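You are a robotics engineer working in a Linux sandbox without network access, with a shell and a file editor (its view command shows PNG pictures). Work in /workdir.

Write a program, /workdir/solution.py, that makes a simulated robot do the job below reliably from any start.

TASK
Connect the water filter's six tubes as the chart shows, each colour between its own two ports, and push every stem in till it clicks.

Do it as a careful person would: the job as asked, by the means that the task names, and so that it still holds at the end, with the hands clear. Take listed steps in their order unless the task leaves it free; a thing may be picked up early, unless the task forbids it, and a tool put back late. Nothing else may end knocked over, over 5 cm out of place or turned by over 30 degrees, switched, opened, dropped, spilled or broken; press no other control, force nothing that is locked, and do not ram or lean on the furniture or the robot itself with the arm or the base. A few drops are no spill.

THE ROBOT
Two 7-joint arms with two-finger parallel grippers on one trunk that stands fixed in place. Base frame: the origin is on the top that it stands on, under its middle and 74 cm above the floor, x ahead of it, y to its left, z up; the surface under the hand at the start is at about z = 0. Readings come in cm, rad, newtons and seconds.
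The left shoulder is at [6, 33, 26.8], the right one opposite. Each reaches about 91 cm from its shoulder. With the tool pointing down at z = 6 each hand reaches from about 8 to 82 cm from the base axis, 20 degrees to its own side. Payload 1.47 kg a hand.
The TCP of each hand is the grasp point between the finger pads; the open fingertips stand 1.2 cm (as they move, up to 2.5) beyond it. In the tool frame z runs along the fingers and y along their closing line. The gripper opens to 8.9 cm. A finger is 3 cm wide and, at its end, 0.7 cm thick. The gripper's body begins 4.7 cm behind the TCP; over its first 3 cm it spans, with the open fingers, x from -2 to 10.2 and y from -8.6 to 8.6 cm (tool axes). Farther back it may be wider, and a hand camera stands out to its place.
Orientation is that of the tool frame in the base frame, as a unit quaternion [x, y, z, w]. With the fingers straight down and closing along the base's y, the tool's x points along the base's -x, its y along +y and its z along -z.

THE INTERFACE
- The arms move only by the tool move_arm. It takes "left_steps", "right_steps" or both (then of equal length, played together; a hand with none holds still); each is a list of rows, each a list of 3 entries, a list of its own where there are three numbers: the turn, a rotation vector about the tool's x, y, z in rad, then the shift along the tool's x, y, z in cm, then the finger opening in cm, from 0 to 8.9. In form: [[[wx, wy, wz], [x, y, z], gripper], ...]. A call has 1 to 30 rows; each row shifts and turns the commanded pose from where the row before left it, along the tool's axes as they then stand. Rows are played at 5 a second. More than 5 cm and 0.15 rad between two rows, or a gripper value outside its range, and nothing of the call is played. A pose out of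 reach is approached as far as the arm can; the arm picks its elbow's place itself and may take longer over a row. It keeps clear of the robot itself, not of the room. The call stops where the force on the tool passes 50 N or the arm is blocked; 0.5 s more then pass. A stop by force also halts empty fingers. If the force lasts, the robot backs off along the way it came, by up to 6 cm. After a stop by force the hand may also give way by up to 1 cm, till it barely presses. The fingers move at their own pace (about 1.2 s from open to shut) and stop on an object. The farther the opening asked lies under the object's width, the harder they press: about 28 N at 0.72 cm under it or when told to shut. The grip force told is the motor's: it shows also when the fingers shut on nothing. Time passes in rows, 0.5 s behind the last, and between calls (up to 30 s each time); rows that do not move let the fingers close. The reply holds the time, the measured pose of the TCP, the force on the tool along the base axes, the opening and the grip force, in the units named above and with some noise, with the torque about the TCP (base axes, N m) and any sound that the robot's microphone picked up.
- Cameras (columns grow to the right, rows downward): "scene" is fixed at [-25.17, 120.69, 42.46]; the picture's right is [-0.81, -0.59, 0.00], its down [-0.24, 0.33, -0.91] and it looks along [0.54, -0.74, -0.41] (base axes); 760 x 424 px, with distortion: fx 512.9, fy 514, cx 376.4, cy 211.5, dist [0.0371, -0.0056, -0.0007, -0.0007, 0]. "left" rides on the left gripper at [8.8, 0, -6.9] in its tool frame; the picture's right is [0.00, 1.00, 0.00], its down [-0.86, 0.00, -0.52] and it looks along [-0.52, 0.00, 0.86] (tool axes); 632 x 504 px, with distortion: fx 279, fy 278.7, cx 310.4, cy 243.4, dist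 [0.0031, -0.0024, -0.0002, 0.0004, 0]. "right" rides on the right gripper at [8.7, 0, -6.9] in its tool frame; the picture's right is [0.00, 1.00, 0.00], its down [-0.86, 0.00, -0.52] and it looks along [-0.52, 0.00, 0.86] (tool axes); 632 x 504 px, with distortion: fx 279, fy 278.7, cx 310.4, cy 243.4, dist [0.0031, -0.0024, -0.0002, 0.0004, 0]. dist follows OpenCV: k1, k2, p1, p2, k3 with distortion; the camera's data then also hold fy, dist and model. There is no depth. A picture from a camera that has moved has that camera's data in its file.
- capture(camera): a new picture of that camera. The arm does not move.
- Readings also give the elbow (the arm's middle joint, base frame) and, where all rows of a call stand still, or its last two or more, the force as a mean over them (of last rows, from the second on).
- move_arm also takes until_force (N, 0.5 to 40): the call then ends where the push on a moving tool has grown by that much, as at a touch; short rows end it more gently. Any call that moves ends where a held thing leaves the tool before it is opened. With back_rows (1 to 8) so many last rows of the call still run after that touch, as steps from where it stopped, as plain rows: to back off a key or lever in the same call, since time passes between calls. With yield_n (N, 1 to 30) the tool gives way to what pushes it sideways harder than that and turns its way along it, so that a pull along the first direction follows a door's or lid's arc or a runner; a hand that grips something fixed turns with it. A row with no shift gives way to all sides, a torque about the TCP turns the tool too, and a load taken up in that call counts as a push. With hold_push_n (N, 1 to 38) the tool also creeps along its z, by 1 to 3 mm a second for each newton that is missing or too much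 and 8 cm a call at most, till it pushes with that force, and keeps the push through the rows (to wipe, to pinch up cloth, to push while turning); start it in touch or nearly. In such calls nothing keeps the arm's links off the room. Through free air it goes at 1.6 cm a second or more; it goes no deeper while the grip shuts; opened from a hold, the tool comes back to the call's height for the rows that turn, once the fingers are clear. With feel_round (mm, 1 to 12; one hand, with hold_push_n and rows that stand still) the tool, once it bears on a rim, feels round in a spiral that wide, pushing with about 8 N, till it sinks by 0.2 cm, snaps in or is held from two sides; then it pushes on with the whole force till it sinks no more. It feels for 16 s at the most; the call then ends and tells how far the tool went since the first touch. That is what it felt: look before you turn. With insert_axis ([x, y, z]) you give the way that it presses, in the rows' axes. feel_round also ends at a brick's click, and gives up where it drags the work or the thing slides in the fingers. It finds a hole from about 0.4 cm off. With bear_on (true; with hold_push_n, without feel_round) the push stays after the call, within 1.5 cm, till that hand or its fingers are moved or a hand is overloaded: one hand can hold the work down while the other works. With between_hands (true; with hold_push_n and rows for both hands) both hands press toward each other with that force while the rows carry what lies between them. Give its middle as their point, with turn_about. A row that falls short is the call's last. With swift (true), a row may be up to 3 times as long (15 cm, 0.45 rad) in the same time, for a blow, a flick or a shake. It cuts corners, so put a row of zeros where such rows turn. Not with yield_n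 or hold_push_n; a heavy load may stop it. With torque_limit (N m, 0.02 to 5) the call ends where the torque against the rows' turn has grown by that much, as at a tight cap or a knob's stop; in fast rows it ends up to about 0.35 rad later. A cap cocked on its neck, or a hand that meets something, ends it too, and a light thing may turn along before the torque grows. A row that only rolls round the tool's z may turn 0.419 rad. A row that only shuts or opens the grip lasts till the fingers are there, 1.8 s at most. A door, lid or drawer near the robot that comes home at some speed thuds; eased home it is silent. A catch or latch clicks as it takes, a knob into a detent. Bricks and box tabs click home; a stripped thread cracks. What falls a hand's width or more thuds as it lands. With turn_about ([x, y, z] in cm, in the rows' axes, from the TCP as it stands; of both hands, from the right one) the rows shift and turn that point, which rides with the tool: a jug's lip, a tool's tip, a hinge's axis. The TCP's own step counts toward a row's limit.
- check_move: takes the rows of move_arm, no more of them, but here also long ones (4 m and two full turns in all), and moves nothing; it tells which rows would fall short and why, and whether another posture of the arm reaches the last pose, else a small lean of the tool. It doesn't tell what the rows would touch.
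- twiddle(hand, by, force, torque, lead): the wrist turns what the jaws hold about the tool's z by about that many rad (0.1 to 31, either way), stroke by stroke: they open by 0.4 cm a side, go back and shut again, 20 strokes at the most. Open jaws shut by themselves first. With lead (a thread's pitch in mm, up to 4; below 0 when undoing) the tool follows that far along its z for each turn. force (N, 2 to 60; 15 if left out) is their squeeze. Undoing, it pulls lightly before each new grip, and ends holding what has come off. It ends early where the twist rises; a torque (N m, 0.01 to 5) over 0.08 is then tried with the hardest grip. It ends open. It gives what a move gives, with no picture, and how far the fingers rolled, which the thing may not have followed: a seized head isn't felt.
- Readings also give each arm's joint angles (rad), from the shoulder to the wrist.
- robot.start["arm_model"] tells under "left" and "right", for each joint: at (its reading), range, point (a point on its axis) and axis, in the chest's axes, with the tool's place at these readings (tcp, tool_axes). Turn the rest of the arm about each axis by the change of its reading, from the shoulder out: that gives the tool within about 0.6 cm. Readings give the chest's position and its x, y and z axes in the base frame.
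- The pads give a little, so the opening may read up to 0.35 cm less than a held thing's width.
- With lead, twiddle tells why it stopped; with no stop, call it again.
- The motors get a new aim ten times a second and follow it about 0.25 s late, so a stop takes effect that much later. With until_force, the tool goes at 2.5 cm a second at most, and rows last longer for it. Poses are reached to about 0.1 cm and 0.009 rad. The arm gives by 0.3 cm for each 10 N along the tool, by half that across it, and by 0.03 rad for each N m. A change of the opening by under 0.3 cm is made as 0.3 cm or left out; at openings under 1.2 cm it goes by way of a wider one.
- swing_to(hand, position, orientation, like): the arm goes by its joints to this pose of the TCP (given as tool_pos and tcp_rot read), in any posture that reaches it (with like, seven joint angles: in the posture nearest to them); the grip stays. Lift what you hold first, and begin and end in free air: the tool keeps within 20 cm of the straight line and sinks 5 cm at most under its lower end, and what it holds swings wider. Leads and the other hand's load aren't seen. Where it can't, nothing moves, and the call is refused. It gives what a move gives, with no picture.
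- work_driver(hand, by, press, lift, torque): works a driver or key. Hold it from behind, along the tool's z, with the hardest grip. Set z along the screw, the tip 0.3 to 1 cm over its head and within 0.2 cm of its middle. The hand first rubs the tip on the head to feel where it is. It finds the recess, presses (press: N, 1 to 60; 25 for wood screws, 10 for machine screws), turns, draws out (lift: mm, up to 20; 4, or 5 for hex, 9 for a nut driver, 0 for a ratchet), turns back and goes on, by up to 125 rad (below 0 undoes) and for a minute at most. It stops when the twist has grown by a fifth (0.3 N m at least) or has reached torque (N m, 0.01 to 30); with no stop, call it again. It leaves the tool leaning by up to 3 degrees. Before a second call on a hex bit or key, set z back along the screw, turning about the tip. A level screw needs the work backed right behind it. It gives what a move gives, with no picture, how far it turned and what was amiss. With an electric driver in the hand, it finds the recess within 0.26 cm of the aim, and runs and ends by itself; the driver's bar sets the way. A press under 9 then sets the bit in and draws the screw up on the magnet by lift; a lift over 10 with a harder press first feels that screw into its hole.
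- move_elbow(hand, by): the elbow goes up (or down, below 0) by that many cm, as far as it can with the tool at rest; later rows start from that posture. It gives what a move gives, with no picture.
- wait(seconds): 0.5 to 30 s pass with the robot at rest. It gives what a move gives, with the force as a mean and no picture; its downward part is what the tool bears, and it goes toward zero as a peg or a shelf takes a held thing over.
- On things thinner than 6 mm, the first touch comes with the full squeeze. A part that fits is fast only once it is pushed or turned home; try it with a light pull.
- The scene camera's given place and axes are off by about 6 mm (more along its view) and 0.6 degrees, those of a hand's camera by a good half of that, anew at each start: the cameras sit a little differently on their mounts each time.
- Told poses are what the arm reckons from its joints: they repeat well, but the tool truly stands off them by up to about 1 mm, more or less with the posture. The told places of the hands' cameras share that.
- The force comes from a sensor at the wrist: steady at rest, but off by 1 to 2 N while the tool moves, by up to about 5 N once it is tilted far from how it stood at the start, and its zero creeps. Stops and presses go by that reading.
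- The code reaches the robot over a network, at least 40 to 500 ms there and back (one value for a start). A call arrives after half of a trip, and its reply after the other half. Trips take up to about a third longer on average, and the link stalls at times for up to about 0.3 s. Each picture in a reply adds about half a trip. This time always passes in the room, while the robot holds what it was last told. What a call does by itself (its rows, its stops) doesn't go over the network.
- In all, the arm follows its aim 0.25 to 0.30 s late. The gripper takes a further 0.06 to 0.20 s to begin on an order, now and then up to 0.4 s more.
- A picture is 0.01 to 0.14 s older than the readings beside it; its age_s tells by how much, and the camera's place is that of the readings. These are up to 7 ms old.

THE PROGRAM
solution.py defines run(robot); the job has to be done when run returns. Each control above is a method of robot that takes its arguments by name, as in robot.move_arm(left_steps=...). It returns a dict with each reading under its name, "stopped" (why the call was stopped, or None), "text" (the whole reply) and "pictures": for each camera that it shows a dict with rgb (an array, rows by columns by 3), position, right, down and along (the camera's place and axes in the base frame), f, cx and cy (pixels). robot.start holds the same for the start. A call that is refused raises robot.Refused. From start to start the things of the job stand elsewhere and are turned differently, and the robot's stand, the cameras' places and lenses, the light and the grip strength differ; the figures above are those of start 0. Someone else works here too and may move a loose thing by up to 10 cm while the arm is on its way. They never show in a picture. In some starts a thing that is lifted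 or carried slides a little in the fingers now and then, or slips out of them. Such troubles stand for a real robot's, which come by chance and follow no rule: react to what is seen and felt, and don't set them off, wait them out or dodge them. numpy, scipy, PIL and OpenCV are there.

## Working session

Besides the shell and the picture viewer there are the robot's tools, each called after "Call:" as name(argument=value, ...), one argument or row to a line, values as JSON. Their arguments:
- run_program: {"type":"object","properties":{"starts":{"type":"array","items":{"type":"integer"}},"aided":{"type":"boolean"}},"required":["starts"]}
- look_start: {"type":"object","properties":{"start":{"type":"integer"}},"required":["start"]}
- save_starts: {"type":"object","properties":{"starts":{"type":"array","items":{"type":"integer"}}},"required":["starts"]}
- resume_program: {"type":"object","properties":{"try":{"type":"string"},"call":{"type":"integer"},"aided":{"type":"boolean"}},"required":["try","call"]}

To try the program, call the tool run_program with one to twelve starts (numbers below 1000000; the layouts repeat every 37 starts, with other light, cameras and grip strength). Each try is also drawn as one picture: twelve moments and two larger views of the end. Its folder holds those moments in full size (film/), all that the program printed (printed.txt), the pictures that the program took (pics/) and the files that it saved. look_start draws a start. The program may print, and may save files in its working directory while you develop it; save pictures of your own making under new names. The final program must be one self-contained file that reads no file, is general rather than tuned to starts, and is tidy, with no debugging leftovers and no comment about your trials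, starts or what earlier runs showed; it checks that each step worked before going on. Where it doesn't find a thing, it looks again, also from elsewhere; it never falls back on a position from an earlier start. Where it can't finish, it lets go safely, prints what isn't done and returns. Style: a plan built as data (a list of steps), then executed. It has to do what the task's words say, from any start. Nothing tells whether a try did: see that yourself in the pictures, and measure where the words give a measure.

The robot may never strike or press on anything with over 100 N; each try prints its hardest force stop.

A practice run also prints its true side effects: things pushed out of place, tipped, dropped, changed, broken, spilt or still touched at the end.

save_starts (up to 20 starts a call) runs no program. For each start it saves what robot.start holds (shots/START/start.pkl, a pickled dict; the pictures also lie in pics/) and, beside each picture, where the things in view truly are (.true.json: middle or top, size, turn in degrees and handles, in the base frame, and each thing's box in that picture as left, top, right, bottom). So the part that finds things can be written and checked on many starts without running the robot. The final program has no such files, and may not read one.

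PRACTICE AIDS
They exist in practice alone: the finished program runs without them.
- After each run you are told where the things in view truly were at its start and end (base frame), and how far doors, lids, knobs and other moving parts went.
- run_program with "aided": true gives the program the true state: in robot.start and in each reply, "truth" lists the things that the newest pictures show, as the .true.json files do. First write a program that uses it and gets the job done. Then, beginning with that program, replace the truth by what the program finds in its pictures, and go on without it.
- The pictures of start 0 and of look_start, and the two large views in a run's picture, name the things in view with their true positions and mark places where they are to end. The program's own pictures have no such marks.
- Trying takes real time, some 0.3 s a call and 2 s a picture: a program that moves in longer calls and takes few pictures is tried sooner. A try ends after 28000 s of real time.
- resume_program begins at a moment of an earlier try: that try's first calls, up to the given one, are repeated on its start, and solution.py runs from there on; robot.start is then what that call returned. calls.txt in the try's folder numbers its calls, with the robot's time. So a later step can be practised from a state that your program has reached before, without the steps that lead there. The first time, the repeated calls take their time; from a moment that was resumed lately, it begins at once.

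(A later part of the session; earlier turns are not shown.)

View /workdir/v/zw.png

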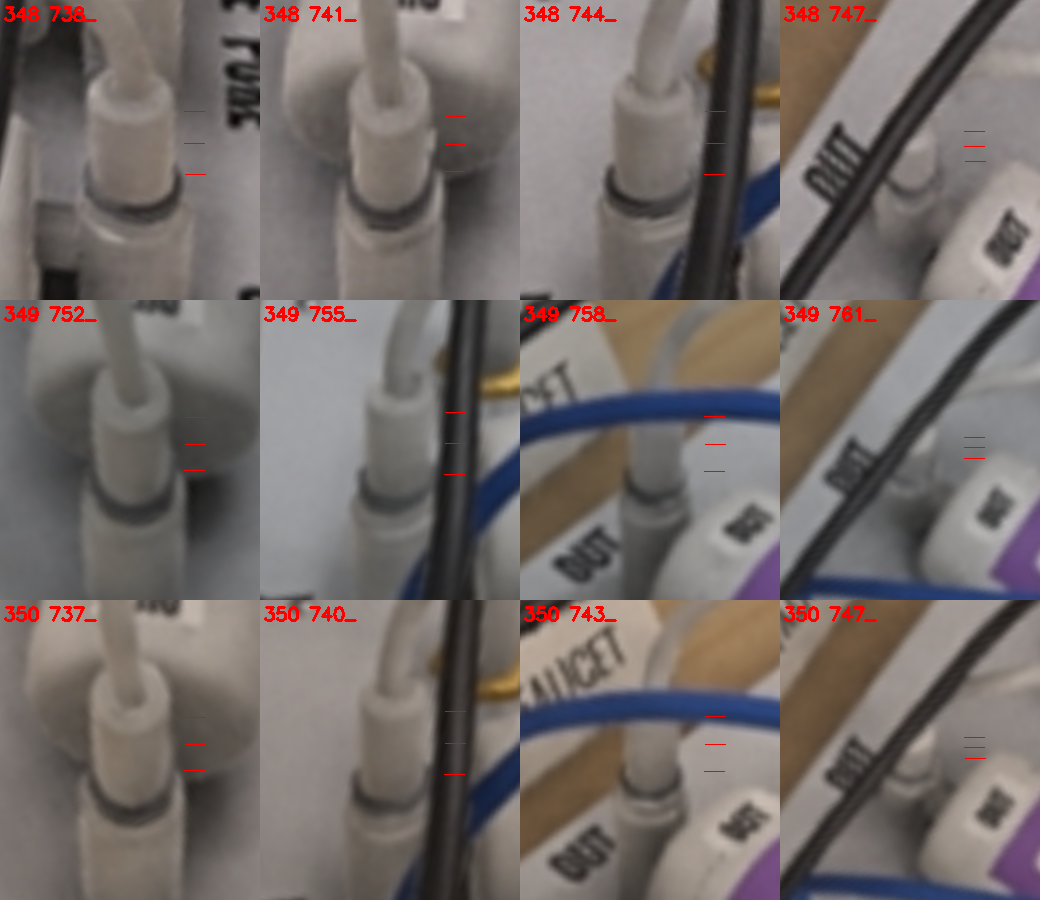

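View /workdir/v/e040b.png

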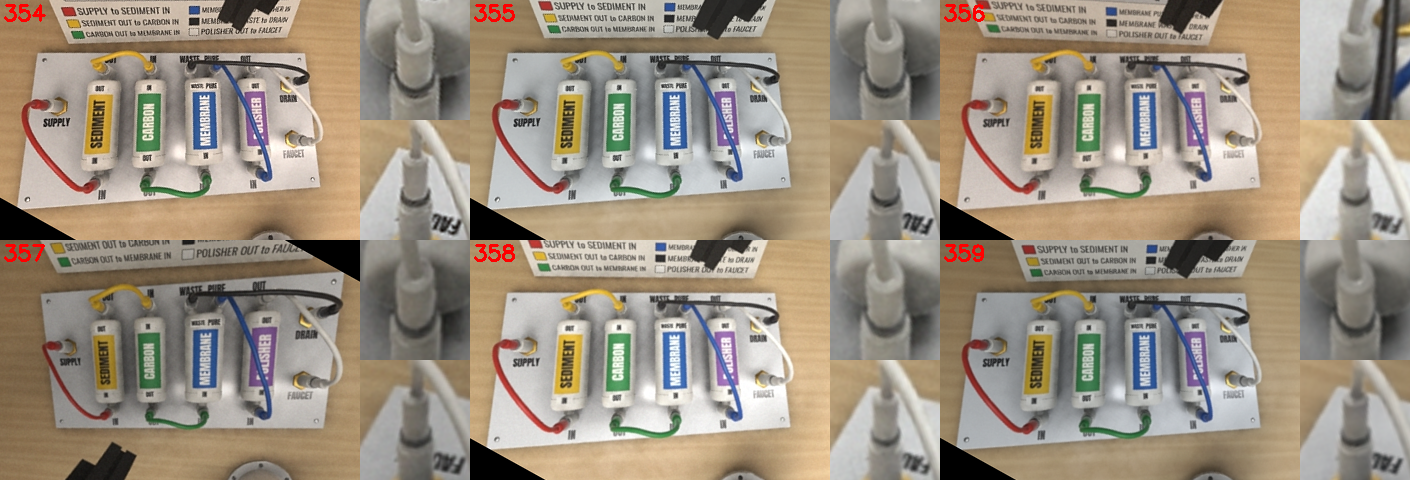

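```bash
cd /workdir && export OMP_NUM_THREADS=1 OPENBLAS_NUM_THREADS=1 && python3 zoomwhite.py v/zf.png faucet 040_start348 040_start349 040_start357; python3 endcheck.py v/e039.png 039_start313 039_start342 039_start455; for r in runs/039_* runs/040_*; do echo "== $r: $(md5sum < $r/solution.py | cut -c1-8) $(tail -1 $r/calls.txt)"; cat $r/printed.txt; done
```

```text
board 9.44
board 8.67
board 9.45
board 9.58
313 polisher out: middle z 6.62 (score 0.32) faucet: middle z 7.06 (score 0.29)
board 9.28
342 polisher out: middle z 6.78 (score 0.34) faucet: middle z 6.95 (score 0.32)
board 9.69
455 polisher out: middle z 6.73 (score 0.33) faucet: middle z 6.99 (score 0.32)
== runs/039_start313: f2f2e54c 668 1154.2 s capture
All twelve stems have clicked home.
== runs/039_start342: f2f2e54c 713 1226.0 s capture
All twelve stems have clicked home.
== runs/039_start455: f2f2e54c 712 1401.6 s capture
All twelve stems have clicked home.
== runs/040_start348: f2f2e54c 682 1390.1 s capture
All twelve stems have clicked home.
== runs/040_start349: f2f2e54c 702 1178.3 s capture
plug_in white faucet polisher out - the plug is not where it was
All twelve stems have clicked home.
== runs/040_start350: f2f2e54c 691 1266.7 s capture
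All twelve stems have clicked home.
== runs/040_start351: f2f2e54c 696 1196.4 s capture
plug_in red sediment in supply - the tube is not in the fingers as it should be
All twelve stems have clicked home.
== runs/040_start352: f2f2e54c 643 1131.1 s capture
All twelve stems have clicked home.
== runs/040_start353: f2f2e54c 648 1063.7 s capture
All twelve stems have clicked home.
== runs/040_start354: f2f2e54c 727 1280.6 s capture
All twelve stems have clicked home.
== runs/040_start355: f2f2e54c 741 1235.7 s capture
plug_in blue membrane pure polisher in - the tube is not in the fingers as it should be
plug_in yellow sediment out carbon in - the tube is not in the fingers as it should be
All twelve stems have clicked home.
== runs/040_start356: f2f2e54c 654 1081.8 s capture
All twelve stems have clicked home.
== runs/040_start357: f2f2e54c 661 1214.5 s capture
All twelve stems have clicked home.
== runs/040_start358: f2f2e54c 687 1209.5 s capture
All twelve stems have clicked home.
== runs/040_start359: f2f2e54c 665 1126.9 s capture
plug_in white faucet polisher out - the plug is not where it was
All twelve stems have clicked home.
```

View /workdir/v/zf.png

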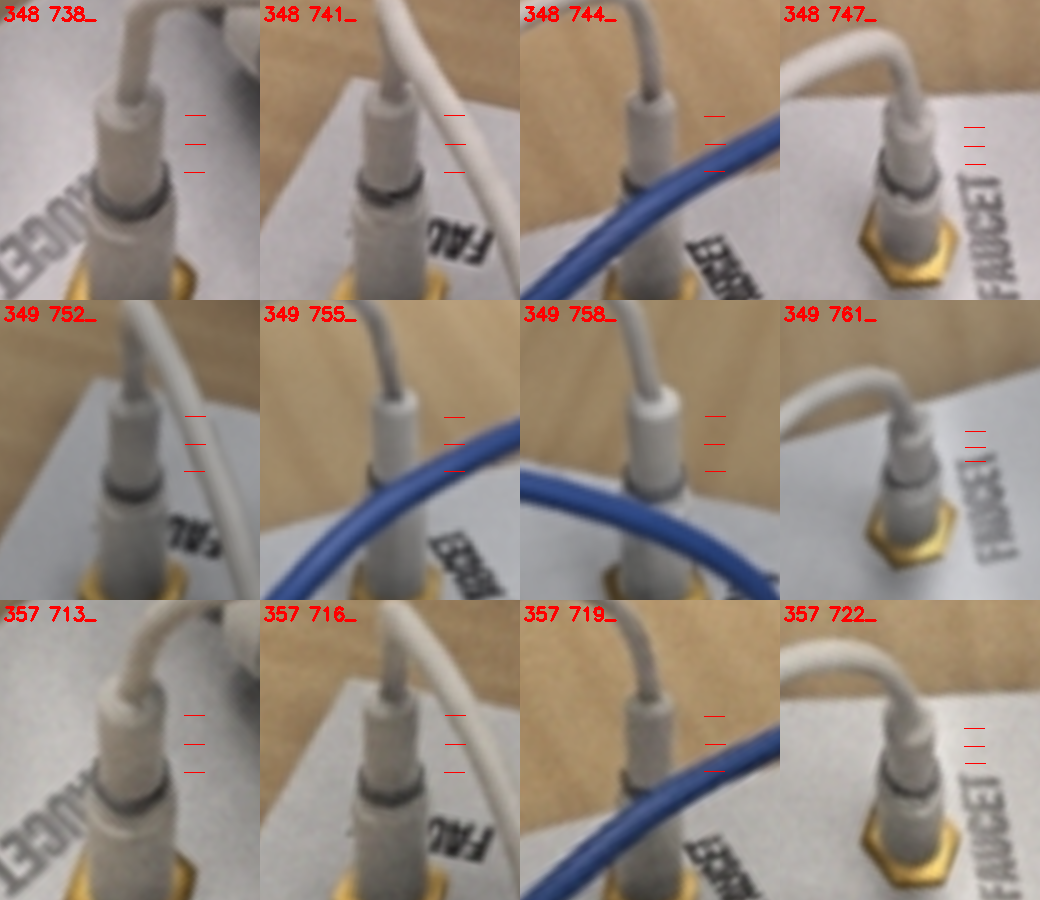

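View /workdir/v/e039.png

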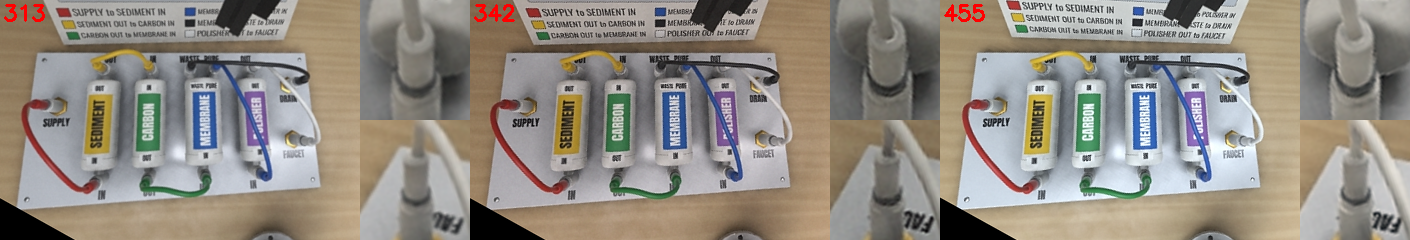

